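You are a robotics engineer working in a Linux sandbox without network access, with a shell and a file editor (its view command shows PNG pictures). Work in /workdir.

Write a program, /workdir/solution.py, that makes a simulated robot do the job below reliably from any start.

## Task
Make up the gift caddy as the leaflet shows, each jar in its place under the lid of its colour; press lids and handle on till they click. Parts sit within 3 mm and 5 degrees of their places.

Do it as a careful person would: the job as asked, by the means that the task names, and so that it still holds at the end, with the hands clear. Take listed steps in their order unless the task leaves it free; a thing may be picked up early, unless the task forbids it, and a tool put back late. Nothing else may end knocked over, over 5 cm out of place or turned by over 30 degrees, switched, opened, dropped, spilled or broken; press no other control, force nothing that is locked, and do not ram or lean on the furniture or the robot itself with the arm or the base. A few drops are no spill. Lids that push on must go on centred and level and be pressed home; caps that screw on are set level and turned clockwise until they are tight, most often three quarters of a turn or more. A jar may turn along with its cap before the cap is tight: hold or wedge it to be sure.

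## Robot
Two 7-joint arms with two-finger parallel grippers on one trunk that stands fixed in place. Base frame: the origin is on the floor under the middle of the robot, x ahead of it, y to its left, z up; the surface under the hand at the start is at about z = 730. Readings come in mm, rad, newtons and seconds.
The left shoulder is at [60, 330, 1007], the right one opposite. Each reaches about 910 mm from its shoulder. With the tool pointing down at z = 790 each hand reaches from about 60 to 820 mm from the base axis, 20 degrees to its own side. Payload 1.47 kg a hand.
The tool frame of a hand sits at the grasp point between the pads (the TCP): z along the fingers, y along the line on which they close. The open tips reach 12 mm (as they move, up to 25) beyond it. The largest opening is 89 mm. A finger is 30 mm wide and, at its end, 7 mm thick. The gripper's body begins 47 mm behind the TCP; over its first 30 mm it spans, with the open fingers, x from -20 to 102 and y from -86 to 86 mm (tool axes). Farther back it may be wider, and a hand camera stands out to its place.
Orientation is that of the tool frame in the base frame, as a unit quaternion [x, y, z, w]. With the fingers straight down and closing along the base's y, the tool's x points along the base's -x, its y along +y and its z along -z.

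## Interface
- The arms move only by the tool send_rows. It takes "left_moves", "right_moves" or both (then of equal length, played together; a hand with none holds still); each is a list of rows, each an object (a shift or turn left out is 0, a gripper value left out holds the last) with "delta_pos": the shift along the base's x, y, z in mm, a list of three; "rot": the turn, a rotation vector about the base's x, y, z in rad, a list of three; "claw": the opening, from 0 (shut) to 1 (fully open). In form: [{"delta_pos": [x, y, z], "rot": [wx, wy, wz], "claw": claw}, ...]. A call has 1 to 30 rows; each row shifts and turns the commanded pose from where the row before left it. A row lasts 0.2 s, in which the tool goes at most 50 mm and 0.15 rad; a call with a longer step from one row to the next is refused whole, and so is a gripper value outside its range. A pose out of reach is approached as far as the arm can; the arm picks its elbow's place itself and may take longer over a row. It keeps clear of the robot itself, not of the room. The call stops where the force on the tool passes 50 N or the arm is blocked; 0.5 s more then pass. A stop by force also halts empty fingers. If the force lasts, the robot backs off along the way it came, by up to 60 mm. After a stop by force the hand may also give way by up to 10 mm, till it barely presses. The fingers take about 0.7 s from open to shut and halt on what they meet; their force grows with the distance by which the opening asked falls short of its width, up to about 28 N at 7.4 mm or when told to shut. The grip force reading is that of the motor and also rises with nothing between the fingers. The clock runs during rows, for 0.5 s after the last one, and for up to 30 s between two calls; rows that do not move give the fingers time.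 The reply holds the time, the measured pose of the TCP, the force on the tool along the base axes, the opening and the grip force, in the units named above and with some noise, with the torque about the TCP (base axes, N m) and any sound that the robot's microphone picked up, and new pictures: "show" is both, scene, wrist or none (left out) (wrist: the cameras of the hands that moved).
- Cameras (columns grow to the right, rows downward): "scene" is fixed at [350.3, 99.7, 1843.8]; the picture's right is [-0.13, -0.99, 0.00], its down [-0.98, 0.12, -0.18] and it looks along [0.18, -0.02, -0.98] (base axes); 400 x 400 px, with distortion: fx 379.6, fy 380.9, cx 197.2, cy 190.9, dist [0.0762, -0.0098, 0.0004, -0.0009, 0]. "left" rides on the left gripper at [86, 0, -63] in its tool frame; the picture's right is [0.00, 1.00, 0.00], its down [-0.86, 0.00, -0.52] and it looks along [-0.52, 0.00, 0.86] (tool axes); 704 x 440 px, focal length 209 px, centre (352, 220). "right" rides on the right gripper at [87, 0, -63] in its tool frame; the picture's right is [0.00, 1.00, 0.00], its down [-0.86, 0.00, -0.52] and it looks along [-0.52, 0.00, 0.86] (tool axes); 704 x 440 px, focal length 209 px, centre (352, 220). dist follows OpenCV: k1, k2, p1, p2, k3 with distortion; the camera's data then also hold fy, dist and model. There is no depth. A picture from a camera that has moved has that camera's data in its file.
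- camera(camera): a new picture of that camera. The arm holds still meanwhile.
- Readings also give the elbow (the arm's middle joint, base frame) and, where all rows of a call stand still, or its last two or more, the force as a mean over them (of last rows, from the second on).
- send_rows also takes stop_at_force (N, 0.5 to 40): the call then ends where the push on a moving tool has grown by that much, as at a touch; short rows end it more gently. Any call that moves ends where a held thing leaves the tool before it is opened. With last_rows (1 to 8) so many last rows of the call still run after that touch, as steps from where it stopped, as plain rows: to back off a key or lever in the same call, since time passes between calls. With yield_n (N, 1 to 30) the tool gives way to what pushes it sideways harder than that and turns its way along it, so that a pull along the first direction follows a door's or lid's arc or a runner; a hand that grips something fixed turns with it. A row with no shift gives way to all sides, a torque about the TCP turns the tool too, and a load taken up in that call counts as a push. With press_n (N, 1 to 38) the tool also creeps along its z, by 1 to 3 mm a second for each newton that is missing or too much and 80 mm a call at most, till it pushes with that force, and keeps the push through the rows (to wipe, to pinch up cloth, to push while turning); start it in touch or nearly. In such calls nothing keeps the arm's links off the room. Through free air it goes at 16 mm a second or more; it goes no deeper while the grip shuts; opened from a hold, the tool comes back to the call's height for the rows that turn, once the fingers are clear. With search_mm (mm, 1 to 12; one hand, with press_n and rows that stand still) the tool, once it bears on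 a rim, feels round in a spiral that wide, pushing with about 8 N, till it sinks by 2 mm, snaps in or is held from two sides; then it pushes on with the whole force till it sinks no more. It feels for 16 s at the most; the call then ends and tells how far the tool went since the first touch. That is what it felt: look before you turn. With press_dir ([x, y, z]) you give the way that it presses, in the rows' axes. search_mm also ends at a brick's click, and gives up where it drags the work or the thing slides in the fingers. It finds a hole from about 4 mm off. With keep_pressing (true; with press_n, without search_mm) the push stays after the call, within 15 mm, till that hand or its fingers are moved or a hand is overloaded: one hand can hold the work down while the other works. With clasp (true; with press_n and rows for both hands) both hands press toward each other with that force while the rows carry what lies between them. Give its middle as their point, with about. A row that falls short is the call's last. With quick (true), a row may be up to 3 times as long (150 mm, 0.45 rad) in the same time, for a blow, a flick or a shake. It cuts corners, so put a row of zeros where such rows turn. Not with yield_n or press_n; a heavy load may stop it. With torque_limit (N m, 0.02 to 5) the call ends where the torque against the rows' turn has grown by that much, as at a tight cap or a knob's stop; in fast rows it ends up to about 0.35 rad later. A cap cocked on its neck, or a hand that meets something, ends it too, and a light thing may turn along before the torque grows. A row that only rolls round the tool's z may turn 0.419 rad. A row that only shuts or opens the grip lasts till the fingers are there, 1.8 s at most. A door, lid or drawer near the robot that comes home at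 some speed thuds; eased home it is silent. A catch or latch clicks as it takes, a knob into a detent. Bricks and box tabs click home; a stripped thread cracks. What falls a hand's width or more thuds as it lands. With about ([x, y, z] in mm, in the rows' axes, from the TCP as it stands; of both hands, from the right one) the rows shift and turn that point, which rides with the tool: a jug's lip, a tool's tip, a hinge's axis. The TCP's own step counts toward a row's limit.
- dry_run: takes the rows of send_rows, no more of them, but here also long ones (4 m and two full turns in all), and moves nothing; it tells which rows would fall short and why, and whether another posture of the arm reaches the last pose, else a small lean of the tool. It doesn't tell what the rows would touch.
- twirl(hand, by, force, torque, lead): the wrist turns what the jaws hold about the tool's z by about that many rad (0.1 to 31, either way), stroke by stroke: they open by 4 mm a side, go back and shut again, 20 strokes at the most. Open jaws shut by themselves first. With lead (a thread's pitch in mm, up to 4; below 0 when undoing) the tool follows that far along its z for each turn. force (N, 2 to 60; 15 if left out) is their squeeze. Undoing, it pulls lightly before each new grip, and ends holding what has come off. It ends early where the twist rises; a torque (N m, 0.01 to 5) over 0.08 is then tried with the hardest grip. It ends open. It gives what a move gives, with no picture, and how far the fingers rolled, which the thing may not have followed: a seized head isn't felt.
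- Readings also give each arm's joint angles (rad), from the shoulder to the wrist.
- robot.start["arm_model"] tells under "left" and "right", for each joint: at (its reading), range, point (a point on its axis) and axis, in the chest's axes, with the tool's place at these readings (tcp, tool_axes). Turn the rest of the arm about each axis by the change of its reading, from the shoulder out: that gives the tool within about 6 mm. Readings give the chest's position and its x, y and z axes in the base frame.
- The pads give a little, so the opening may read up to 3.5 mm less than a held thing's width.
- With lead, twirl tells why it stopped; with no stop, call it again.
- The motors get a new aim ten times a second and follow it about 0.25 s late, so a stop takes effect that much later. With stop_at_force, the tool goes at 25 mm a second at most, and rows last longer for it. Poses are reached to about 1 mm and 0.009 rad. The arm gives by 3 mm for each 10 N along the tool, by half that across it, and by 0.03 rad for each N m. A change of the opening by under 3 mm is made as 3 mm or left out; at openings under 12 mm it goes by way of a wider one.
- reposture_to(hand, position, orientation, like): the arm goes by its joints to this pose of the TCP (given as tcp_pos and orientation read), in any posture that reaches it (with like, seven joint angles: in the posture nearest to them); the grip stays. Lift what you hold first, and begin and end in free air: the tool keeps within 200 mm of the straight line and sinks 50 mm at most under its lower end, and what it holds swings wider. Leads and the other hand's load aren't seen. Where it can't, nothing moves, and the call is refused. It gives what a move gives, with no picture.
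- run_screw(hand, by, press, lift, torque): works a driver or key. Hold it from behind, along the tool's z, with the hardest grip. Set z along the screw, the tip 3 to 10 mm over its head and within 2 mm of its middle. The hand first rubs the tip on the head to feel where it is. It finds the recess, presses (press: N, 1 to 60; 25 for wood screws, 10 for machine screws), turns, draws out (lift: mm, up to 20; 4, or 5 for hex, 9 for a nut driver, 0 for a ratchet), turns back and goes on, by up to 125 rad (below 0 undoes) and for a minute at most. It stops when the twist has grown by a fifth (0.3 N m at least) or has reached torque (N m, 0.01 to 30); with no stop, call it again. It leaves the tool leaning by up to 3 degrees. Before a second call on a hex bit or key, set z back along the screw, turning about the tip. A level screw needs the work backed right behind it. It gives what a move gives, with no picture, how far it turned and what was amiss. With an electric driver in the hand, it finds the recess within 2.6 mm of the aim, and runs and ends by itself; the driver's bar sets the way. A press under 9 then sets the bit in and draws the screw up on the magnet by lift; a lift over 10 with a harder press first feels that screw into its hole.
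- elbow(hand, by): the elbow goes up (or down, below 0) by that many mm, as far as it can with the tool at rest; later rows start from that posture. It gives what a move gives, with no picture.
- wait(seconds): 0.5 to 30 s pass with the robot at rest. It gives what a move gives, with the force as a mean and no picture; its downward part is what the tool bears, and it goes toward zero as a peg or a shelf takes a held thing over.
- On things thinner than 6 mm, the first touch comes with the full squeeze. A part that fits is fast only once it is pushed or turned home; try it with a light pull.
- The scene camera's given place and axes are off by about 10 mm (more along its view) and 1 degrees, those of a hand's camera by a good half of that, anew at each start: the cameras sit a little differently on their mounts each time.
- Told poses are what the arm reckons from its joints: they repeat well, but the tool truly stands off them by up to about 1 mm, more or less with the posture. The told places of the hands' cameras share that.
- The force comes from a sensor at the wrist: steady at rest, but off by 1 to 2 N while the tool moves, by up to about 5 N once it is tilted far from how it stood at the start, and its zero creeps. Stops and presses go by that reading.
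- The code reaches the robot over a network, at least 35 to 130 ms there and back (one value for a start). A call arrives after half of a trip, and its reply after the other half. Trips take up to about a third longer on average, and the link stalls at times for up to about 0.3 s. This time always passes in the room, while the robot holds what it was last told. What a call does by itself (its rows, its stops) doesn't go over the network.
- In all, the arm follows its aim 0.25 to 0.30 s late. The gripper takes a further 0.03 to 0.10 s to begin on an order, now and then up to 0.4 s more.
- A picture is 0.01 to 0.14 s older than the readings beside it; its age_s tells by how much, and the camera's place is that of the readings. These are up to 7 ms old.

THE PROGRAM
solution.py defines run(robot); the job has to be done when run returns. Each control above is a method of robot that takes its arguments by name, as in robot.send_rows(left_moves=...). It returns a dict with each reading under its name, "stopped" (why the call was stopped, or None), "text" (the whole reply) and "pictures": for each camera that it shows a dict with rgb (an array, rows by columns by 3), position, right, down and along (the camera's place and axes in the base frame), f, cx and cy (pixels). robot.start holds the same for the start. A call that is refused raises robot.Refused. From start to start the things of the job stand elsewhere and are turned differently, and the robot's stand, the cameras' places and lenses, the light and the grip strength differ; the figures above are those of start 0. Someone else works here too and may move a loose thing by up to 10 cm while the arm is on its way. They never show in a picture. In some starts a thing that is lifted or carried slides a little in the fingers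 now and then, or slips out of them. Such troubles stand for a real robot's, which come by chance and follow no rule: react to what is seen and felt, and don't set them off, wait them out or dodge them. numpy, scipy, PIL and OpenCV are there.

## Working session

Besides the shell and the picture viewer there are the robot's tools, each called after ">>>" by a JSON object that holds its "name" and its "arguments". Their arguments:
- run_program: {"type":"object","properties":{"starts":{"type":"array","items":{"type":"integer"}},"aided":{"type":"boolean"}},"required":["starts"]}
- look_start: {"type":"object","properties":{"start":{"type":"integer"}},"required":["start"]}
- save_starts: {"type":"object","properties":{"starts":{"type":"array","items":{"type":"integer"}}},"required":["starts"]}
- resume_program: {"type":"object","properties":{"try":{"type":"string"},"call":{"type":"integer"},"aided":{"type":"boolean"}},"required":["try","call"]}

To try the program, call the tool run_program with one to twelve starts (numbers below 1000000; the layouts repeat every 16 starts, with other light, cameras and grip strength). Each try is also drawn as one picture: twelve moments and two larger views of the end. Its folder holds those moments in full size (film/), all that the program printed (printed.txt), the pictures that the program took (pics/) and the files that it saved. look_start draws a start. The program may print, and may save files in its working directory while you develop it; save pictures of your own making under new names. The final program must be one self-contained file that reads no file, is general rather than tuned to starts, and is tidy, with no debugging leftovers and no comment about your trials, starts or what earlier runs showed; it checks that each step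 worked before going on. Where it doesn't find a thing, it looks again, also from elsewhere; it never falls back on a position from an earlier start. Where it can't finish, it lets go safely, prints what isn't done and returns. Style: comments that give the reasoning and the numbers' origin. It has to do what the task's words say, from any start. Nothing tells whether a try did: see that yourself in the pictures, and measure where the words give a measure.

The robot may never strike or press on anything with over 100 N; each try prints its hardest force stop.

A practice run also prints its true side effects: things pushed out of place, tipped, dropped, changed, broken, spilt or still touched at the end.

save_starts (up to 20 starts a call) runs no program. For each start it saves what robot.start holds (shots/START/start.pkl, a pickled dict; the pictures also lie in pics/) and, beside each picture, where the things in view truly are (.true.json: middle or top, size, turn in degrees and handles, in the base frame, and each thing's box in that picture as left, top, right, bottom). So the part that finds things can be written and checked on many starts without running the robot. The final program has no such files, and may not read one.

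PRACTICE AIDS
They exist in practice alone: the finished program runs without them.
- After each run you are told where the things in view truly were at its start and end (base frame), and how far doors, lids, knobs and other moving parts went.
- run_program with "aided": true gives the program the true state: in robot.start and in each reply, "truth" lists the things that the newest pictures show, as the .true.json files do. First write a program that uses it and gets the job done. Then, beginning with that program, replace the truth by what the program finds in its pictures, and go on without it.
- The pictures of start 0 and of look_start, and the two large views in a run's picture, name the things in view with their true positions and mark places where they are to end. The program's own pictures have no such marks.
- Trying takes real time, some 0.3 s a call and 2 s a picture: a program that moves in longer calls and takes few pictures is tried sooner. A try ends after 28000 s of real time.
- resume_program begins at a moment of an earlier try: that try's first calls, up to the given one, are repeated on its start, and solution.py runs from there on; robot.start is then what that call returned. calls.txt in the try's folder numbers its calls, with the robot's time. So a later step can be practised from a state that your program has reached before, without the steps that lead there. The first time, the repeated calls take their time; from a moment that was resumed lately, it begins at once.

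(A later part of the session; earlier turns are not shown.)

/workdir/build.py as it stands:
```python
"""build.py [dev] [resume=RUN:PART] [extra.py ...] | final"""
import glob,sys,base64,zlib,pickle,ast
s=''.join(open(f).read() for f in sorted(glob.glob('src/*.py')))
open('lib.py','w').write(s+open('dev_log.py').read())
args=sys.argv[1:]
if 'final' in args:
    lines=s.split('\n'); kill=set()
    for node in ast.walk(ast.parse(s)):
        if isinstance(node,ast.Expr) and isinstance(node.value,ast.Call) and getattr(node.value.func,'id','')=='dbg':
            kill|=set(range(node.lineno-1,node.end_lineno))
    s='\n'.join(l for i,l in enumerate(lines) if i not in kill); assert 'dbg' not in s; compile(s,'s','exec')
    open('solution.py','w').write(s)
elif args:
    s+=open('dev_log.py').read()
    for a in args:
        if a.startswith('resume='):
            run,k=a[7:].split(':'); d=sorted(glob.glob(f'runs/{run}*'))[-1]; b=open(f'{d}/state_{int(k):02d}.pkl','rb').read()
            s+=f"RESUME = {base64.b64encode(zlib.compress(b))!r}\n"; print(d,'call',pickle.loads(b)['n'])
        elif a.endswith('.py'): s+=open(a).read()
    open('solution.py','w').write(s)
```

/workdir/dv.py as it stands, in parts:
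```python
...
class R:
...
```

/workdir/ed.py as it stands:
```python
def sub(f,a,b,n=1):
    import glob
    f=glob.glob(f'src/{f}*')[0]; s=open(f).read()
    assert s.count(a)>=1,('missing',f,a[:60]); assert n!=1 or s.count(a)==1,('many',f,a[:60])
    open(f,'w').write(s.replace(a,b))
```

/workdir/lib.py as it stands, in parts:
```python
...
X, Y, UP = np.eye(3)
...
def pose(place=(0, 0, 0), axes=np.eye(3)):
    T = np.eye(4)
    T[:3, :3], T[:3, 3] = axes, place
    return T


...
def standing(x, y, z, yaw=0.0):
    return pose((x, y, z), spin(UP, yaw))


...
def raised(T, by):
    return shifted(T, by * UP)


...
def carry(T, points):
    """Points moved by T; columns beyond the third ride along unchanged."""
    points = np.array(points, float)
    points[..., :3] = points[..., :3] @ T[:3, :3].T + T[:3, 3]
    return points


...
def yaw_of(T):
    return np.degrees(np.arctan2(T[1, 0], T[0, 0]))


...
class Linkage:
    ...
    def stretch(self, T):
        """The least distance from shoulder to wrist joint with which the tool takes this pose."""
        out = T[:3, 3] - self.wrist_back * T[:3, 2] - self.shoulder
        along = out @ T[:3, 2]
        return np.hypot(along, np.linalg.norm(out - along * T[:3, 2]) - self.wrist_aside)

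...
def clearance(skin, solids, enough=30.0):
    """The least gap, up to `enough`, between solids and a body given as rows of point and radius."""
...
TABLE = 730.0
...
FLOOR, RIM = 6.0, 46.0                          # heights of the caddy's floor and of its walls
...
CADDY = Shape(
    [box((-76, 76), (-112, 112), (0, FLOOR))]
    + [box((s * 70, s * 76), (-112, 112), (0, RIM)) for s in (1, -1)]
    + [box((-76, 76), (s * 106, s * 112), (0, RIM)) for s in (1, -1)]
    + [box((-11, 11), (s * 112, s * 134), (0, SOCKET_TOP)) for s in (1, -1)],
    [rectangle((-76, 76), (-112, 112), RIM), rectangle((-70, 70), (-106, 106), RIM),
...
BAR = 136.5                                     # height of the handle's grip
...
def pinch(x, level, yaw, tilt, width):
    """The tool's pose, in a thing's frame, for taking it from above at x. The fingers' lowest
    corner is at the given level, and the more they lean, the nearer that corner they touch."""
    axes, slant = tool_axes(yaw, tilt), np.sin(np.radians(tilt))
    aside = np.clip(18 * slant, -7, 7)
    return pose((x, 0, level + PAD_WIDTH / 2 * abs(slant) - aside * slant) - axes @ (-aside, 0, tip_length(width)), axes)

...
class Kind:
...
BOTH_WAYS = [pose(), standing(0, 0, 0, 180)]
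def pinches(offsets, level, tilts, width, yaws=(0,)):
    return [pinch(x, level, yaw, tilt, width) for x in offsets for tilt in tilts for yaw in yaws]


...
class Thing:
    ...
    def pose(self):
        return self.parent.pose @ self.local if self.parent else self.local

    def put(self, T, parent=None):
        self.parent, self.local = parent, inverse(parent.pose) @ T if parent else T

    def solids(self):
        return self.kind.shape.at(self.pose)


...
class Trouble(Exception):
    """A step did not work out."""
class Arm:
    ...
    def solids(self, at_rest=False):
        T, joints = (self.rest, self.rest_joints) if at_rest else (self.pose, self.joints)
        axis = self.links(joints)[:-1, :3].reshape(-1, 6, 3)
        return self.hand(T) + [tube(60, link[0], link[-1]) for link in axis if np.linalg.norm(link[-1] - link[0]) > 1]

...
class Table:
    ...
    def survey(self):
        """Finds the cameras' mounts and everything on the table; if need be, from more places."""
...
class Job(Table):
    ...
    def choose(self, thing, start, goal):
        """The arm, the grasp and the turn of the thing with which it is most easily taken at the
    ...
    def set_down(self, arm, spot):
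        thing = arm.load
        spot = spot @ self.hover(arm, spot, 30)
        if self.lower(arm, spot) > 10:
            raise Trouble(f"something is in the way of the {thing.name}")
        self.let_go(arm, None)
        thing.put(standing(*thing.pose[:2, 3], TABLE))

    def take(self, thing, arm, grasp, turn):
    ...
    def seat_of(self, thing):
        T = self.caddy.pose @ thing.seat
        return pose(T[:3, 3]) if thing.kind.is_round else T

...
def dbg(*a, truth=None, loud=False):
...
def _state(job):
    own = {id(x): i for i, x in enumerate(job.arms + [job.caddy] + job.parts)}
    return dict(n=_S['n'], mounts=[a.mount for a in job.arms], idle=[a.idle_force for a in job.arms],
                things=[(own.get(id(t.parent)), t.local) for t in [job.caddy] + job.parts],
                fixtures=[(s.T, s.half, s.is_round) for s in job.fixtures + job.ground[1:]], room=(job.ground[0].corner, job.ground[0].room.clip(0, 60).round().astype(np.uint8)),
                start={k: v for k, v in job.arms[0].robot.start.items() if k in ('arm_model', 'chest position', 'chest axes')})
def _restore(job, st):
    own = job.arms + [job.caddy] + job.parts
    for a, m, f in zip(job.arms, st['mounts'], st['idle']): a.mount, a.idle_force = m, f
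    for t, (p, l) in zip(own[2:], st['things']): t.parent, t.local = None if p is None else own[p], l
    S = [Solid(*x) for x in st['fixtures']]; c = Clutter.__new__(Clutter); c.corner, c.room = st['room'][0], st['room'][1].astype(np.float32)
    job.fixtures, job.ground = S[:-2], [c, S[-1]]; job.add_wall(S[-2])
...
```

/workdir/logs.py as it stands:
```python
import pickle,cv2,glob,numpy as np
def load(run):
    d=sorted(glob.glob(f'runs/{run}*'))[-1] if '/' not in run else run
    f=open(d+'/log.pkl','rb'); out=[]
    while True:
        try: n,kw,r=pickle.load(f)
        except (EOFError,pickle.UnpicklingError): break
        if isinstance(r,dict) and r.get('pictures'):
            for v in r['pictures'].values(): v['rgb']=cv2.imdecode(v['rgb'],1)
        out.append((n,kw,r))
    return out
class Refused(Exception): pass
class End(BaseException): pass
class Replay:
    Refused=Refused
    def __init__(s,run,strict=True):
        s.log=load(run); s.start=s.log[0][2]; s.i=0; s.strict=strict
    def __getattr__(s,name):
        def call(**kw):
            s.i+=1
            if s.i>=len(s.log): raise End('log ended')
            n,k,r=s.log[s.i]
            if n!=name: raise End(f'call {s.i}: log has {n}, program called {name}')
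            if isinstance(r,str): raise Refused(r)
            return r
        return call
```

View /workdir/v/a.png

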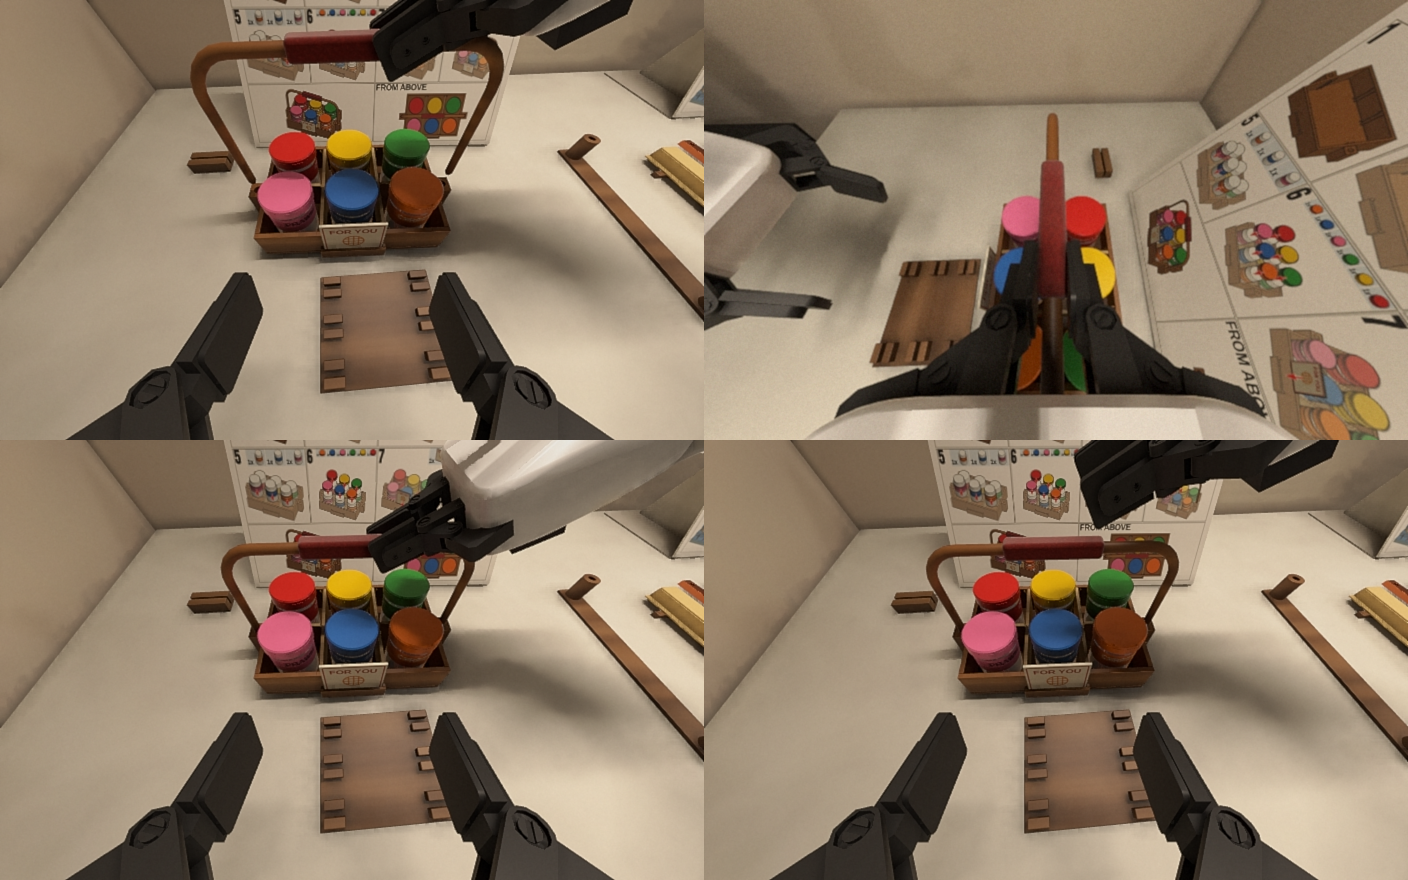

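```bash
cd /workdir && cat > mkworlds.py <<'E'
from t_plan import *
for s in map(int,sys.argv[1:]):
    J,T,miss=world(s); st=lib._state(J); st['first']={k:v for k,v in J.arms[0].robot.start.items() if k!='pictures'}; pickle.dump(st,open(f'tmp/world{s}.pkl','wb'))
E
cat >> dv.py <<'E'
def world(s):
    st=pickle.load(open(f'tmp/world{s}.pkl','rb')); r=R(); r.start=dict(st['first'],pictures={h: dict(position=[0,0,0],right=X,down=Y,along=UP) for h in('left','right')})
    J=Job(r); lib._restore(J,st)
    for a in J.arms: a.pose,a.joints,a.opening=a.rest,a.rest_joints,88.8
    return J
E
python mkworlds.py 0 1 2 3 4 5 6 7 & python mkworlds.py 8 9 10 11 12 13 14; wait
python - <<'E'
from dv import *
for s in range(15):
    J=world(s)
    if s==2: J.caddy.put(J.caddy.pose@standing(0,0,0,180))
    for p in J.parts[:-1]: p.put(J.seat_of(p),J.caddy)
    out=[]
    for a in J.arms:
        best=[]
        for tilt in (0,15,30,45,55,65,75):
          for x in (0,-25):
            g=pinch(x,BAR-20,0,tilt,16)
            A=min(a.linkage.stretch(raised(J.handle.pose@t@g,45)) for t in BOTH_WAYS); B=min(a.linkage.stretch(raised(J.seat_of(J.handle)@t@g,45)) for t in BOTH_WAYS)
            best.append((round(max(A,B)),tilt,x,round(A),round(B)))
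        out.append((min(best),[b[1:3] for b in best if b[0]<632][:1]))
    print(s,J.caddy.pose[:2,3],round(yaw_of(J.caddy.pose)),J.handle.pose[:2,3],round(yaw_of(J.handle.pose)),round(J.arms[0].linkage.leftmost+170),out)
E
```

```text
0 [720.6  79.8] 0 [ 660.2 -290.7] 0 548 [((629, 75, -25, 629, 585), [(75, -25)]), ((598, 75, -25, 310, 598), [(45, 0)])]
1 [735.7  98. ] -10 [ 660.1 -289.8] 0 546 [((646, 75, 0, 642, 646), []), ((576, 75, -25, 311, 576), [(45, 0)])]
2 [724.2  65.4] -13 [ 659.5 -340.1] 0 496 [((672, 75, -25, 672, 654), []), ((543, 75, -25, 310, 543), [(30, 0)])]
3 [717.1  94.8] -1 [ 659.  -290.9] 0 546 [((628, 75, -25, 628, 591), [(75, -25)]), ((591, 75, -25, 309, 591), [(45, 0)])]
4 [724.   27.2] 0 [ 659.8 -340.6] 0 496 [((672, 75, -25, 672, 590), []), ((592, 75, -25, 311, 592), [(30, -25)])]
5 [720.3  76.4] 1 [ 659.6 -290.1] 0 548 [((628, 75, -25, 628, 582), [(75, -25)]), ((600, 75, -25, 310, 600), [(45, 0)])]
6 [739.4  72.7] -11 [ 659.6 -290.2] 0 548 [((652, 65, 0, 648, 652), []), ((567, 75, -25, 310, 567), [(45, 0)])]
7 [703.2  83.6] -5 [ 660.2 -288.7] 0 546 [((628, 75, -25, 628, 596), [(75, -25)]), ((558, 75, -25, 311, 558), [(30, 0)])]
8 [739.1  98.3] -2 [ 659.6 -291.2] 0 546 [((628, 75, -25, 628, 617), [(75, -25)]), ((611, 75, -25, 310, 611), [(55, -25)])]
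9 [740.5 178.8] -7 [ 659.8 -189.9] 0 646 [((636, 45, 0, 599, 636), []), ((618, 75, -25, 319, 618), [(65, -25)])]
10 [720.1  80.3] 0 [ 659.7 -290.8] 0 548 [((629, 75, -25, 629, 585), [(75, -25)]), ((598, 75, -25, 310, 598), [(45, 0)])]
11 [727.8 122. ] 10 [ 660.1 -239.3] 0 596 [((586, 75, -25, 586, 545), [(45, -25)]), ((664, 75, -25, 312, 664), [])]
12 [738.2  84.3] -6 [ 659.6 -290.1] 0 548 [((634, 75, -25, 628, 634), []), ((590, 75, -25, 310, 590), [(45, 0)])]
13 [743.8 154.1] -7 [ 660.1 -240.8] 0 596 [((640, 45, 0, 639, 640), []), ((610, 75, -25, 312, 610), [(55, -25)])]
14 [736.4 121.2] -15 [ 659.8 -289.9] 0 546 [((662, 55, 0, 660, 662), []), ((563, 75, -25, 310, 563), [(45, 0)])]
```

```bash
cd /workdir && python - <<'E'
from ed import sub
sub('65','(0, 15, 30, 45, 60), 16)','(0, 15, 30, 45, 55, 65, 72), 16)')
sub('65','CADDIES = Kind(CADDY, (RIM,), 6, (30, 30))','''CADDIES = Kind(CADDY, (RIM,), 6, (30, 26), [standing(0, 0, 0, yaw) @ pose(109 * Y) @ grasp for yaw in (0, 180)
                                            for grasp in pinches((-34, 34), 18, (-8, 0, 8), 6, (0, 180))], half=134)''')
sub('80','''    if twist > 130 or not''','''    lean = np.degrees(np.arccos(min(1, -T[2, 2])))
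    # The last joint turns by 172 degrees either way; a leaning hand's camera meets the arm sooner.
    if twist > (166 if lean < 10 else 130) or not''')
sub('80','''    lean = np.degrees(np.arccos(min(1, -T[2, 2])))
    return 14''','''    return 14''')
sub('90','''    def put_jar(self, arm, jar):''','''    def face_caddy(self):
        """Turns the empty caddy if its pocket faces away, where no hand could slot the card in."""
        caddy = self.caddy
        if abs(yaw_of(caddy.pose)) < 45:
            return
        shifts = sorted(itertools.product((0, -15), range(-90, 91, 15)), key=np.linalg.norm)
        for shift, yaw in itertools.product(shifts, (-8, 0, 8)):
            goal = standing(*(caddy.pose[:2, 3] + shift), TABLE, yaw)
            clear = clearance(carry(raised(goal, 12), CADDY.skin), self.solids(caddy) + self.ground[:1]) > 10
            choice = clear and self.choose(caddy, caddy.pose, goal)
            if choice:
                dbg("caddy goal", shift, yaw)
                self.take(caddy, *choice)
                return self.set_down(choice[0], goal)
        raise Trouble("no hand can turn the caddy")

    def put_jar(self, arm, jar):''')
sub('90','''        thing.put(standing(*thing.pose[:2, 3], TABLE))
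''','''        thing.put(standing(*thing.pose[:2, 3], TABLE, yaw_of(thing.pose)))
''')
sub('90','''        self.survey()
''','''        self.survey()
        self.face_caddy()
''')
E
python build.py dev && python - <<'E'
from dv import *
import time
J=world(2)
J.take=lambda *a: None; J.set_down=lambda a,g: print(g[:3,3],yaw_of(g))
t=time.time(); J.face_caddy(); print(time.time()-t)
print([(p.name,p.pose[:2,3]) for p in J.jars])
E
```

```text
   dbg caddy: left cost 15.6 tilt 0 x 34 yaw -13 -> -172
   dbg caddy goal (0, 0) 8
[724.2  65.4 730. ] 8.0
1.0940732955932617
[('red jar', array([442.9, 280. ])), ('yellow jar', array([681. , 278.2])), ('green jar', array([388.2, 385. ])), ('pink jar', array([383.6, 112.9])), ('blue jar', array([567., 216.])), ('orange jar', array([566.9, 387.2]))]
```

```bash
cd /workdir && python - <<'E'
from ed import sub
sub('90','for shift, yaw in itertools.product(shifts, (-8, 0, 8)):','for shift, yaw in itertools.product(shifts, (-6, 0)):')
E
python build.py dev && python - <<'E'
from dv import *
import time
J=world(2)
J.take=lambda *a: None; J.set_down=lambda a,g: print(g[:3,3],yaw_of(g))
t=time.time(); J.face_caddy(); print(time.time()-t)
E
```

```text
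   dbg caddy: left cost 16.3 tilt 0 x 34 yaw -13 -> 180
   dbg caddy goal (-15, -15) 0
[709.2  50.4 730. ] 0.0
1.9373869895935059
```

>>> {"name": "run_program", "arguments": {"starts": [0,1,2,4,5,6,7,8], "aided": true}}

```text
start 0: the program ran to its end; ended at 468 s after 234 calls; force stops 0; side effects: caddy lid green is still touched; picture: runs/016_start0/film.png
truly, at the start (base frame, mm): gift caddy middle [716.0, 80.0, 753.0], turned -90.0 degrees; long divider middle [590.0, 80.0, 754.0], turned -90.0 degrees; short divider middle [510.0, 80.0, 754.0], turned -90.0 degrees; short divider middle [550.0, 80.0, 754.0], turned -90.0 degrees; red cracker jar middle [742.0, 268.0, 765.0], turned 173.0 degrees; yellow cracker jar middle [538.0, 293.0, 765.0], turned -156.0 degrees; green cracker jar middle [659.0, 391.0, 765.0], turned 43.0 degrees; pink cracker jar middle [633.0, 262.0, 765.0], turned 178.0 degrees; blue cracker jar middle [431.0, 234.0, 765.0], turned -166.0 degrees; orange cracker jar middle [491.0, 425.0, 765.0], turned -156.0 degrees; gift card middle [810.0, 325.0, 768.0], turned -90.0 degrees; red jar lid middle [449.0, -240.0, 737.0], turned -152.0 degrees; yellow jar lid middle [844.0, -209.0, 737.0], turned 31.0 degrees; green jar lid middle [594.0, -104.0, 737.0], turned -96.0 degrees; pink jar lid middle [408.0, -28.0, 737.0], turned 45.0 degrees; blue jar lid middle [723.0, -121.0, 737.0], turned -73.0 degrees
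truly, at the end (base frame, mm): gift caddy middle [712.0, 81.0, 753.0], turned -90.0 degrees; long divider middle [716.0, 81.0, 756.0], turned -90.0 degrees; short divider middle [716.0, 45.0, 756.0], turned 1.0 degrees; short divider middle [716.0, 117.0, 756.0], turned 0.0 degrees; red cracker jar middle [751.0, 154.0, 771.0], turned 173.0 degrees; yellow cracker jar middle [751.0, 82.0, 771.0], turned 158.0 degrees; green cracker jar middle [751.0, 11.0, 771.0], turned -1.0 degrees; pink cracker jar middle [679.0, 154.0, 771.0], turned 178.0 degrees; blue cracker jar middle [681.0, 81.0, 771.0], turned 164.0 degrees; orange cracker jar middle [680.0, 10.0, 771.0], turned 144.0 degrees; gift card middle [810.0, 325.0, 768.0], turned -90.0 degrees; red jar lid middle [751.0, 154.0, 803.0], turned -123.0 degrees; yellow jar lid middle [751.0, 82.0, 803.0], turned 106.0 degrees; green jar lid middle [751.0, 11.0, 830.0], turned -99.0 degrees; pink jar lid middle [408.0, -28.0, 737.0], turned 45.0 degrees; blue jar lid middle [723.0, -121.0, 737.0], turned -73.0 degrees
213 t428 TROUBLE the green lid caught on the jar's rim
218 t438 TROUBLE the green lid caught on the jar's rim
223 t447 TROUBLE the green lid caught on the jar's rim
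228 t457 TROUBLE the green lid caught on the jar's rim
233 t467 TROUBLE the green lid caught on the jar's rim
Not done: the green lid caught on the jar's rim
234 t468 cpu 37

start 1: the program ran to its end; ended at 632 s after 329 calls; force stops 0; side effects: none; picture: runs/016_start1/film.png
truly, at the start (base frame, mm): gift caddy middle [732.0, 98.0, 753.0], turned -100.0 degrees; long divider middle [590.0, 80.0, 754.0], turned -90.0 degrees; short divider middle [510.0, 80.0, 754.0], turned -90.0 degrees; short divider middle [550.0, 80.0, 754.0], turned -90.0 degrees; red cracker jar middle [879.0, 427.0, 765.0], turned 43.0 degrees; yellow cracker jar middle [732.0, 437.0, 765.0], turned -165.0 degrees; green cracker jar middle [565.0, 259.0, 765.0], turned -34.0 degrees; pink cracker jar middle [427.0, 251.0, 765.0], turned 176.0 degrees; blue cracker jar middle [623.0, 368.0, 765.0], turned 138.0 degrees; orange cracker jar middle [523.0, 385.0, 765.0], turned -31.0 degrees; gift card middle [810.0, 325.0, 768.0], turned -90.0 degrees; red jar lid middle [464.0, -176.0, 737.0], turned -158.0 degrees; yellow jar lid middle [583.0, -216.0, 737.0], turned 41.0 degrees; green jar lid middle [423.0, 170.0, 737.0], turned -13.0 degrees; pink jar lid middle [442.0, 78.0, 737.0], turned -85.0 degrees; blue jar lid middle [622.0, -111.0, 737.0], turned 149.0 degrees
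truly, at the end (base frame, mm): gift caddy middle [730.0, 101.0, 753.0], turned -100.0 degrees; long divider middle [735.0, 100.0, 756.0], turned -100.0 degrees; short divider middle [729.0, 65.0, 756.0], turned -9.0 degrees; short divider middle [741.0, 135.0, 756.0], turned -10.0 degrees; red cracker jar middle [782.0, 164.0, 771.0], turned 28.0 degrees; yellow cracker jar middle [770.0, 94.0, 771.0], turned 134.0 degrees; green cracker jar middle [759.0, 23.0, 771.0], turned -47.0 degrees; pink cracker jar middle [711.0, 178.0, 771.0], turned 176.0 degrees; blue cracker jar middle [698.0, 106.0, 771.0], turned 77.0 degrees; orange cracker jar middle [686.0, 35.0, 771.0], turned -77.0 degrees; gift card middle [657.0, 113.0, 768.0], turned -99.0 degrees; red jar lid middle [782.0, 164.0, 803.0], turned -128.0 degrees; yellow jar lid middle [770.0, 94.0, 803.0], turned 56.0 degrees; green jar lid middle [759.0, 23.0, 803.0], turned -27.0 degrees; pink jar lid middle [711.0, 178.0, 803.0], turned -70.0 degrees; blue jar lid middle [698.0, 106.0, 803.0], turned 148.0 degrees
329 t632 cpu 45

start 2: the program ran to its end; ended at 92 s after 39 calls; force stops 0; side effects: caddy is still touched; picture: runs/016_start2/film.png
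truly, at the start (base frame, mm): gift caddy middle [728.0, 65.0, 753.0], turned 77.0 degrees; long divider middle [590.0, 30.0, 754.0], turned -90.0 degrees; short divider middle [510.0, 30.0, 754.0], turned -90.0 degrees; short divider middle [550.0, 30.0, 754.0], turned -90.0 degrees; red cracker jar middle [443.0, 281.0, 765.0], turned 153.0 degrees; yellow cracker jar middle [681.0, 279.0, 765.0], turned 38.0 degrees; green cracker jar middle [388.0, 385.0, 765.0], turned 70.0 degrees; pink cracker jar middle [383.0, 114.0, 765.0], turned 168.0 degrees; blue cracker jar middle [567.0, 217.0, 765.0], turned 82.0 degrees; orange cracker jar middle [567.0, 388.0, 765.0], turned 28.0 degrees; gift card middle [810.0, 275.0, 768.0], turned -90.0 degrees; red jar lid middle [620.0, -411.0, 737.0], turned -90.0 degrees; yellow jar lid middle [348.0, -103.0, 737.0], turned -143.0 degrees; green jar lid middle [724.0, -396.0, 737.0], turned -96.0 degrees; pink jar lid middle [840.0, -275.0, 737.0], turned -7.0 degrees; blue jar lid middle [801.0, -164.0, 737.0], turned 121.0 degrees
truly, at the end (base frame, mm): gift caddy middle [729.0, 64.0, 766.0], turned 77.0 degrees; long divider middle [590.0, 30.0, 754.0], turned -90.0 degrees; short divider middle [510.0, 30.0, 754.0], turned -90.0 degrees; short divider middle [550.0, 30.0, 754.0], turned -90.0 degrees; red cracker jar middle [443.0, 281.0, 765.0], turned 153.0 degrees; yellow cracker jar middle [681.0, 279.0, 765.0], turned 38.0 degrees; green cracker jar middle [388.0, 385.0, 765.0], turned 70.0 degrees; pink cracker jar middle [383.0, 114.0, 765.0], turned 168.0 degrees; blue cracker jar middle [567.0, 217.0, 765.0], turned 82.0 degrees; orange cracker jar middle [567.0, 388.0, 765.0], turned 28.0 degrees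; red jar lid middle [620.0, -411.0, 737.0], turned -90.0 degrees; yellow jar lid middle [348.0, -103.0, 737.0], turned -143.0 degrees; green jar lid middle [724.0, -396.0, 737.0], turned -96.0 degrees; pink jar lid middle [840.0, -275.0, 737.0], turned -7.0 degrees; blue jar lid middle [801.0, -164.0, 737.0], turned 121.0 degrees; orange jar lid middle [677.0, -237.0, 737.0], turned 29.0 degrees
Not done: the caddy can't be brought to its place
39 t92 cpu 20

start 4: the program ran to its end; ended at 251 s after 116 calls; force stops 0; side effects: none; picture: runs/016_start4/film.png
truly, at the start (base frame, mm): gift caddy middle [720.0, 28.0, 753.0], turned -90.0 degrees; long divider middle [590.0, 30.0, 754.0], turned -90.0 degrees; short divider middle [510.0, 30.0, 754.0], turned -90.0 degrees; short divider middle [550.0, 30.0, 754.0], turned -90.0 degrees; red cracker jar middle [747.0, 245.0, 765.0], turned 90.0 degrees; yellow cracker jar middle [650.0, 224.0, 765.0], turned -166.0 degrees; green cracker jar middle [694.0, 361.0, 765.0], turned 23.0 degrees; pink cracker jar middle [420.0, 126.0, 765.0], turned -140.0 degrees; blue cracker jar middle [603.0, 333.0, 765.0], turned 117.0 degrees; orange cracker jar middle [457.0, 234.0, 765.0], turned 142.0 degrees; gift card middle [810.0, 275.0, 768.0], turned -90.0 degrees; red jar lid middle [429.0, 14.0, 737.0], turned 160.0 degrees; yellow jar lid middle [760.0, -206.0, 737.0], turned -22.0 degrees; green jar lid middle [516.0, -142.0, 737.0], turned -119.0 degrees; pink jar lid middle [341.0, -133.0, 737.0], turned -175.0 degrees; blue jar lid middle [672.0, -172.0, 737.0], turned 78.0 degrees
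truly, at the end (base frame, mm): gift caddy middle [718.0, 30.0, 753.0], turned -91.0 degrees; long divider middle [722.0, 29.0, 756.0], turned -90.0 degrees; short divider middle [722.0, -6.0, 756.0], turned 180.0 degrees; short divider middle [723.0, 65.0, 756.0], turned -1.0 degrees; red cracker jar middle [756.0, 102.0, 771.0], turned 89.0 degrees; yellow cracker jar middle [574.0, 239.0, 765.0], turned -162.0 degrees; green cracker jar middle [694.0, 361.0, 765.0], turned 23.0 degrees; pink cracker jar middle [420.0, 126.0, 765.0], turned -140.0 degrees; blue cracker jar middle [603.0, 333.0, 765.0], turned 117.0 degrees; orange cracker jar middle [457.0, 234.0, 765.0], turned 142.0 degrees; gift card middle [810.0, 275.0, 768.0], turned -90.0 degrees; red jar lid middle [429.0, 14.0, 737.0], turned 160.0 degrees; yellow jar lid middle [760.0, -206.0, 737.0], turned -22.0 degrees; green jar lid middle [516.0, -142.0, 737.0], turned -119.0 degrees; pink jar lid middle [341.0, -133.0, 737.0], turned -175.0 degrees; blue jar lid middle [672.0, -172.0, 737.0], turned 78.0 degrees
2 t6    [stop] stopped (left hand): the arm was blocked (forearm on something outside); the commanded pose is now the measured one
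110 t238 find again yellow jar
116 t251 TROUBLE the yellow jar has been moved
116 t251 TROUBLE the left hand has no clear way
116 t251 TROUBLE the left hand has no clear way
116 t251 TROUBLE the left hand has no clear way
116 t251 TROUBLE the left hand has no clear way
Not done: the left hand has no clear way
116 t251 cpu 31

start 5: the program ran to its end; ended at 730 s after 377 calls; force stops 0; side effects: none; picture: runs/016_start5/film.png
truly, at the start (base frame, mm): gift caddy middle [716.0, 76.0, 753.0], turned -89.0 degrees; long divider middle [590.0, 80.0, 754.0], turned -90.0 degrees; short divider middle [510.0, 80.0, 754.0], turned -90.0 degrees; short divider middle [550.0, 80.0, 754.0], turned -90.0 degrees; red cracker jar middle [858.0, 431.0, 765.0], turned -74.0 degrees; yellow cracker jar middle [725.0, 421.0, 765.0], turned -144.0 degrees; green cracker jar middle [386.0, 355.0, 765.0], turned -164.0 degrees; pink cracker jar middle [629.0, 298.0, 765.0], turned -15.0 degrees; blue cracker jar middle [539.0, 262.0, 765.0], turned 118.0 degrees; orange cracker jar middle [520.0, 437.0, 765.0], turned -63.0 degrees; gift card middle [810.0, 325.0, 768.0], turned -90.0 degrees; red jar lid middle [408.0, -163.0, 737.0], turned -160.0 degrees; yellow jar lid middle [433.0, 27.0, 737.0], turned 90.0 degrees; green jar lid middle [694.0, -107.0, 737.0], turned 178.0 degrees; pink jar lid middle [592.0, -122.0, 737.0], turned -103.0 degrees; blue jar lid middle [874.0, -142.0, 737.0], turned 26.0 degrees
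truly, at the end (base frame, mm): gift caddy middle [714.0, 79.0, 753.0], turned -90.0 degrees; long divider middle [718.0, 79.0, 756.0], turned -89.0 degrees; short divider middle [719.0, 44.0, 756.0], turned 1.0 degrees; short divider middle [718.0, 115.0, 756.0], turned 0.0 degrees; red cracker jar middle [753.0, 152.0, 771.0], turned -131.0 degrees; yellow cracker jar middle [754.0, 81.0, 771.0], turned 172.0 degrees; green cracker jar middle [756.0, 8.0, 771.0], turned -165.0 degrees; pink cracker jar middle [682.0, 151.0, 771.0], turned -30.0 degrees; blue cracker jar middle [683.0, 79.0, 771.0], turned 88.0 degrees; orange cracker jar middle [682.0, 7.0, 771.0], turned -125.0 degrees; gift card middle [639.0, 78.0, 768.0], turned -89.0 degrees; red jar lid middle [753.0, 152.0, 803.0], turned -160.0 degrees; yellow jar lid middle [754.0, 81.0, 803.0], turned 86.0 degrees; green jar lid middle [756.0, 8.0, 803.0], turned -167.0 degrees; pink jar lid middle [682.0, 151.0, 803.0], turned -75.0 degrees; blue jar lid middle [683.0, 79.0, 803.0], turned 57.0 degrees
103 t224 TROUBLE the red jar doesn't go into its cell
108 t236 TROUBLE the red jar doesn't go into its cell
120 t256 find again yellow jar
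125 t263 TROUBLE can't find the yellow jar
128 t268 find again yellow jar
133 t275 TROUBLE can't find the yellow jar
136 t280 find again yellow jar
141 t287 TROUBLE the yellow jar has been moved
248 t493 TROUBLE the green lid caught on the jar's rim
253 t503 TROUBLE the green lid caught on the jar's rim
258 t513 TROUBLE the green lid caught on the jar's rim
377 t730 cpu 52

start 6: the program ran to its end; ended at 201 s after 101 calls; force stops 0; side effects: none; picture: runs/016_start6/film.png
truly, at the start (base frame, mm): gift caddy middle [735.0, 73.0, 753.0], turned -101.0 degrees; long divider middle [590.0, 80.0, 754.0], turned -90.0 degrees; short divider middle [510.0, 80.0, 754.0], turned -90.0 degrees; short divider middle [550.0, 80.0, 754.0], turned -90.0 degrees; red cracker jar middle [744.0, 431.0, 765.0], turned 136.0 degrees; yellow cracker jar middle [444.0, 419.0, 765.0], turned -30.0 degrees; green cracker jar middle [928.0, 368.0, 765.0], turned -70.0 degrees; pink cracker jar middle [446.0, 277.0, 765.0], turned 62.0 degrees; blue cracker jar middle [685.0, 289.0, 765.0], turned -120.0 degrees; orange cracker jar middle [538.0, 451.0, 765.0], turned -163.0 degrees; gift card middle [810.0, 325.0, 768.0], turned -90.0 degrees; red jar lid middle [723.0, -157.0, 737.0], turned 45.0 degrees; yellow jar lid middle [359.0, -149.0, 737.0], turned -102.0 degrees; green jar lid middle [381.0, 89.0, 737.0], turned -79.0 degrees; pink jar lid middle [499.0, -214.0, 737.0], turned 156.0 degrees; blue jar lid middle [593.0, -172.0, 737.0], turned 49.0 degrees
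truly, at the end (base frame, mm): gift caddy middle [734.0, 71.0, 753.0], turned -101.0 degrees; long divider middle [739.0, 71.0, 756.0], turned -101.0 degrees; short divider middle [510.0, 83.0, 754.0], turned -90.0 degrees; short divider middle [746.0, 105.0, 756.0], turned -11.0 degrees; red cracker jar middle [744.0, 431.0, 765.0], turned 136.0 degrees; yellow cracker jar middle [444.0, 419.0, 765.0], turned -30.0 degrees; green cracker jar middle [928.0, 368.0, 765.0], turned -70.0 degrees; blue cracker jar middle [685.0, 289.0, 765.0], turned -120.0 degrees; orange cracker jar middle [538.0, 451.0, 765.0], turned -163.0 degrees; gift card middle [810.0, 325.0, 768.0], turned -90.0 degrees; red jar lid middle [723.0, -157.0, 737.0], turned 45.0 degrees; yellow jar lid middle [359.0, -149.0, 737.0], turned -102.0 degrees; green jar lid middle [381.0, 89.0, 737.0], turned -79.0 degrees; pink jar lid middle [499.0, -214.0, 737.0], turned 156.0 degrees; blue jar lid middle [593.0, -172.0, 737.0], turned 49.0 degrees; orange jar lid middle [485.0, -89.0, 737.0], turned -31.0 degrees
82 t170    [stop] stopped in row 5 (left hand): the held thing left the tool; the commanded pose is now the measured one
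82 t170 TROUBLE the second short divider slipped out of the fingers
87 t175 find again second short divider
92 t183 TROUBLE the second short divider has been moved
96 t191 find again second short divider
101 t201 TROUBLE the second short divider has been moved
101 t201 TROUBLE no hand can take the second short divider to its place
101 t201 TROUBLE no hand can take the second short divider to its place
Not done: no hand can take the second short divider to its place
101 t201 cpu 23

start 7: the program ran to its end; ended at 646 s after 332 calls; force stops 0; side effects: none; picture: runs/016_start7/film.png
truly, at the start (base frame, mm): gift caddy middle [700.0, 83.0, 753.0], turned -96.0 degrees; long divider middle [590.0, 80.0, 754.0], turned -90.0 degrees; short divider middle [510.0, 80.0, 754.0], turned -90.0 degrees; short divider middle [550.0, 80.0, 754.0], turned -90.0 degrees; red cracker jar middle [864.0, 458.0, 765.0], turned 160.0 degrees; yellow cracker jar middle [541.0, 260.0, 765.0], turned -174.0 degrees; green cracker jar middle [680.0, 339.0, 765.0], turned -125.0 degrees; pink cracker jar middle [400.0, 126.0, 765.0], turned 169.0 degrees; blue cracker jar middle [571.0, 351.0, 765.0], turned -151.0 degrees; orange cracker jar middle [454.0, 290.0, 765.0], turned 171.0 degrees; gift card middle [810.0, 325.0, 768.0], turned -90.0 degrees; red jar lid middle [399.0, -79.0, 737.0], turned -95.0 degrees; yellow jar lid middle [457.0, -198.0, 737.0], turned 22.0 degrees; green jar lid middle [505.0, -98.0, 737.0], turned 51.0 degrees; pink jar lid middle [806.0, -129.0, 737.0], turned 115.0 degrees; blue jar lid middle [716.0, -106.0, 737.0], turned -94.0 degrees
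truly, at the end (base frame, mm): gift caddy middle [698.0, 87.0, 753.0], turned -96.0 degrees; long divider middle [702.0, 87.0, 756.0], turned -96.0 degrees; short divider middle [699.0, 51.0, 756.0], turned -6.0 degrees; short divider middle [707.0, 122.0, 756.0], turned -7.0 degrees; red cracker jar middle [747.0, 155.0, 771.0], turned 85.0 degrees; yellow cracker jar middle [738.0, 82.0, 771.0], turned 139.0 degrees; green cracker jar middle [730.0, 12.0, 771.0], turned 175.0 degrees; pink cracker jar middle [673.0, 162.0, 771.0], turned 153.0 degrees; blue cracker jar middle [665.0, 90.0, 771.0], turned 151.0 degrees; orange cracker jar middle [659.0, 19.0, 771.0], turned -160.0 degrees; gift card middle [625.0, 95.0, 768.0], turned -96.0 degrees; red jar lid middle [747.0, 155.0, 803.0], turned -66.0 degrees; yellow jar lid middle [738.0, 82.0, 803.0], turned 18.0 degrees; green jar lid middle [730.0, 12.0, 803.0], turned 66.0 degrees; pink jar lid middle [673.0, 162.0, 803.0], turned 130.0 degrees; blue jar lid middle [665.0, 90.0, 803.0], turned -109.0 degrees
332 t646 cpu 49

start 8: the program ran to its end; ended at 621 s after 336 calls; force stops 0; side effects: none; picture: runs/016_start8/film.png
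truly, at the start (base frame, mm): gift caddy middle [734.0, 100.0, 753.0], turned -92.0 degrees; long divider middle [590.0, 80.0, 754.0], turned -90.0 degrees; short divider middle [510.0, 80.0, 754.0], turned -90.0 degrees; short divider middle [550.0, 80.0, 754.0], turned -90.0 degrees; red cracker jar middle [889.0, 402.0, 765.0], turned -137.0 degrees; yellow cracker jar middle [399.0, 158.0, 765.0], turned 164.0 degrees; green cracker jar middle [631.0, 436.0, 765.0], turned -26.0 degrees; pink cracker jar middle [572.0, 254.0, 765.0], turned 169.0 degrees; blue cracker jar middle [461.0, 344.0, 765.0], turned 160.0 degrees; orange cracker jar middle [680.0, 310.0, 765.0], turned -126.0 degrees; gift card middle [810.0, 325.0, 768.0], turned -90.0 degrees; red jar lid middle [517.0, -90.0, 737.0], turned 31.0 degrees; yellow jar lid middle [636.0, -184.0, 737.0], turned -102.0 degrees; green jar lid middle [721.0, -169.0, 737.0], turned 91.0 degrees; pink jar lid middle [395.0, 27.0, 737.0], turned -55.0 degrees; blue jar lid middle [817.0, -145.0, 737.0], turned 59.0 degrees
truly, at the end (base frame, mm): gift caddy middle [732.0, 101.0, 753.0], turned -92.0 degrees; long divider middle [737.0, 100.0, 756.0], turned -92.0 degrees; short divider middle [736.0, 64.0, 756.0], turned -2.0 degrees; short divider middle [738.0, 136.0, 756.0], turned -3.0 degrees; red cracker jar middle [775.0, 171.0, 771.0], turned -151.0 degrees; yellow cracker jar middle [772.0, 99.0, 771.0], turned 148.0 degrees; green cracker jar middle [770.0, 28.0, 771.0], turned -86.0 degrees; pink cracker jar middle [704.0, 174.0, 771.0], turned 171.0 degrees; blue cracker jar middle [701.0, 104.0, 771.0], turned 115.0 degrees; orange cracker jar middle [697.0, 30.0, 771.0], turned -171.0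 degrees; gift card middle [658.0, 103.0, 768.0], turned -92.0 degrees; red jar lid middle [775.0, 171.0, 803.0], turned 32.0 degrees; yellow jar lid middle [772.0, 99.0, 803.0], turned -102.0 degrees; green jar lid middle [770.0, 28.0, 803.0], turned 107.0 degrees; pink jar lid middle [704.0, 174.0, 803.0], turned -55.0 degrees; blue jar lid middle [701.0, 104.0, 803.0], turned 89.0 degrees
336 t621 cpu 44
```

```bash
cd /workdir
g(){ sed -n "/$2/,/$3/p" runs/016_start$1/dbg.txt | head -$4 | cut -c1-135; echo; }
g 0 'green lid: ' XX 16; g 5 'red jar: ' 'green jar: ' 40 | grep -v 'fit caddy'; g 5 'green lid: ' 'pink lid: ' 19 | grep -v 'fit caddy'; g 6 'second short divider: ' XX 16
```

```text
203   404 green lid: left cost 9.1 tilt 30 x -5 yaw -45 -> -45
207   413   fit green lid: 0.76 [-0.1  0.5  0. ] [ 0.  0.  0.]  ERR [-0.1  0.6  0. ]
209   418   gripped 57.6 [ 0.   0.   0.3] [ 0.5  0.2  0.4]
211   422   fit caddy: 0.88 [ 0.3  0.1  0. ] [ 0.   0.   0.4]  ERR [-0.5  0.1 -0. ]
211   422   fit green lid: 0.88 [ 1.5  0.  -1.7] [-0.4 -0.4 -0. ]  ERR [-0.3  0.2  2.1]
211   422   fit green jar: 0.76 [ 0.1  0.6  0. ] [ 0.  0.  0.]  ERR [ 0. -0. -0.]
213   428   lowered [ 0.2  0.   5.1] [ 0.  -0.1  0.7] True
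213   428 TROUBLE the green lid caught on the jar's rim
216   432   fit caddy: 0.88 [ 0.   0.2  0. ] [ 0.  0.  0.]  ERR [-0.5  0.3 -0. ]
216   432   fit green lid: 0.81 [ 0.1  0.  -0.6] [ 0.6  0.6  0. ]  ERR [ 0.5  0.   2.9]
216   432   fit green jar: 0.76 [-0.9  0.7  0. ] [ 0.  0.  0.]  ERR [ 0.2  0.9 -0. ]
218   438   lowered [ 0.7 -0.1  5.5] [ 0.2 -0.1  1.3] True
218   438 TROUBLE the green lid caught on the jar's rim
221   442   fit caddy: 0.88 [ 0.1 -0.1  0. ] [ 0.   0.  -0.2]  ERR [-0.5  0.2 -0. ]
221   442   fit green lid: 0.84 [ 0.  0. -0.] [ 0.  0. -0.]  ERR [ 0.3 -0.5  2.9]
221   442   fit green jar: 0.74 [-0.4 -0.   0. ] [ 0.  0. -0.]  ERR [-0.4 -0.4 -0. ]

 91   196 red jar: left cost 12.1 tilt 38 x -8 yaw 15 -> -15
 97   208   fit red jar: 0.61 [ 0.2  0.9  0. ] [ 0.  0.  0.]  ERR [ 0.2  0.6  0. ]
 99   212   gripped 54.0 [-0.8  0.   0.1] [ 0.1 -0.2  0.3]
101   217   fit red jar: 0.55 [ 2.1  0.  -1.8] [ 1.7  6.4  0. ]  ERR [-2.8  0.5  2.4]
103   224   lowered [-0.5 -0.1  4.3] [-0.5  0.1  0.6] True
103   224 TROUBLE the red jar doesn't go into its cell
106   230   fit red jar: 0.64 [-0.4  0.   0.4] [ 1.6  1.6  0. ]  ERR [-2.   2.1  2.5]
108   236   lowered [-0.5  0.2  4.1] [-0.3  0.2  1.5] True
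108   236 TROUBLE the red jar doesn't go into its cell
111   240   fit red jar: 0.59 [-1.1  0.   0.3] [ 0.3  0.3 -0. ]  ERR [-2.1  2.   0.8]
113   246   lowered [ 0.6 -0.5  3.4] [ 0.2 -0.1  0.9] True
115   248 yellow jar: left cost 9.9 tilt 22 x -2 yaw 30 -> -45
120   256   fit yellow jar: 0.03 [ 6.6 -4.   0. ] [ 0.  0.  0.]  ERR [ 61.   39.1   0. ]
120   256 find again yellow jar
125   263   candidate [ 629.3  298.3  730. ] 0.6 False
125   263   candidate [ 669.6  378.3  730. ] 0.48 False
125   263   candidate [ 791.2  334.3  730. ] 0.23 False
125   263   candidate [ 863.2  333.   730. ] 0.2 False
125   263   candidate [ 816.5  381.9  730. ] 0.15 False
125   263   candidate [ 626.8  327.2  730. ] 0.15 False
125   263 TROUBLE can't find the yellow jar
125   263 yellow jar: left cost 9.9 tilt 22 x -2 yaw 30 -> -45
128   268   fit yellow jar: 0.06 [ 5.5 -4.4  0. ] [ 0.  0.  0.]  ERR [ 59.9  38.8   0. ]
128   268 find again yellow jar
133   275   candidate [ 629.5  298.4  730. ] 0.61 False
133   275   candidate [ 669.6  378.5  730. ] 0.5 False
133   275   candidate [ 791.6  332.5  730. ] 0.25 False
133   275   candidate [ 859.6  333.4  730. ] 0.17 False
133   275   candidate [ 627.5  326.3  730. ] 0.15 False
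133   275   candidate [ 816.5  382.   730. ] 0.14 False
133   275 TROUBLE can't find the yellow jar
133   275 yellow jar: left cost 9.9 tilt 22 x -2 yaw 30 -> -45
136   280   fit yellow jar: 0.04 [ 6.5 -4.2  0. ] [ 0.  0.  0.]  ERR [ 60.9  39.    0. ]
136   280 find again yellow jar
141   287   candidate [ 629.1  298.2  730. ] 0.59 False
141   287   candidate [ 669.3  378.2  730. ] 0.5 True
141   287 TROUBLE the yellow jar has been moved

238   472 green lid: right cost 9.4 tilt 30 x -5 yaw 30 -> 45
242   480   fit green lid: 0.81 [ 0.2  0.2  0. ] [ 0.  0.  0.]  ERR [ 0.2  0.2  0. ]
244   485   gripped 57.6 [-0.5 -0.   0.4] [ 0.3  0.1 -0.4]
246   488   fit green lid: 0.78 [-2.8  0.   0.8] [ 0.5 -0.5 -0. ]  ERR [-1.3 -1.  -2.5]
246   488   fit green jar: 0.68 [ 0.6  0.3  0. ] [ 0.  0. -0.]  ERR [ 0.1  0.  -0. ]
248   493   lowered [-0.4  0.2  6.6] [-0.2 -0.2 -0.5] True
248   493 TROUBLE the green lid caught on the jar's rim
251   498   fit green lid: 0.81 [ 0.4  0.  -0.2] [-0.6  0.6 -0. ]  ERR [-1.4 -0.9 -1.8]
251   498   fit green jar: 0.72 [ 0.1  0.2  0. ] [ 0.  0.  0.]  ERR [ 0.3  0.1 -0. ]
253   503   lowered [-0.4  0.   6.6] [-0.1  0.  -0.4] True
253   503 TROUBLE the green lid caught on the jar's rim
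256   508   fit green lid: 0.84 [ 0.3  0.   0.1] [-1.  1. -0.]  ERR [-1.7 -1.6 -2.2]
256   508   fit green jar: 0.73 [ 0. -0.  0.] [ 0.  0.  0.]  ERR [ 0.2 -0.1 -0. ]
258   513   lowered [-0.3  0.4  6.1] [-0.2  0.3 -0.3] True
258   513 TROUBLE the green lid caught on the jar's rim

 74   155 second short divider: left cost 9.0 tilt 12 x -27 yaw -90 -> -11
 78   163   fit second short divider: 0.89 [-0.2  0.6  0. ] [ 0.   0.   0.1]  ERR [ 0.1  0.1  0. ]
 80   167   gripped 4.0 [ 0.1 -0.   1. ] [-0.1  0.   0.1]
 82   170    [stop] stopped in row 5 (left hand): the held thing left the tool; the commanded pose is now the measured one
 82   170 TROUBLE the second short divider slipped out of the fingers
 82   170 second short divider: left cost 7.8 tilt 12 x -27 yaw -81 -> -11
 87   175   fit second short divider: 0.11 [ 0.3  0.   0. ] [-0.  -0.  -1.3]  ERR [ 26.9 -10.   64.8]
 87   175 find again second short divider
 92   183   candidate [ 741.8   34.5  798.8] 0.65 True
 92   183 TROUBLE the second short divider has been moved
 92   183 second short divider: right cost 14.0 tilt 36 x -35 yaw 79 -> -11
 96   191   fit second short divider: 0.26 [ 2.8 -5.1  0. ] [ 0.   0.   1.8]  ERR [ -2.7 -38.3  62.8]
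 96   191 find again second short divider
101   201   candidate [ 783.9   74.7  798.8] 0.51 True
101   201 TROUBLE the second short divider has been moved
101   201 TROUBLE no hand can take the second short divider to its place
```

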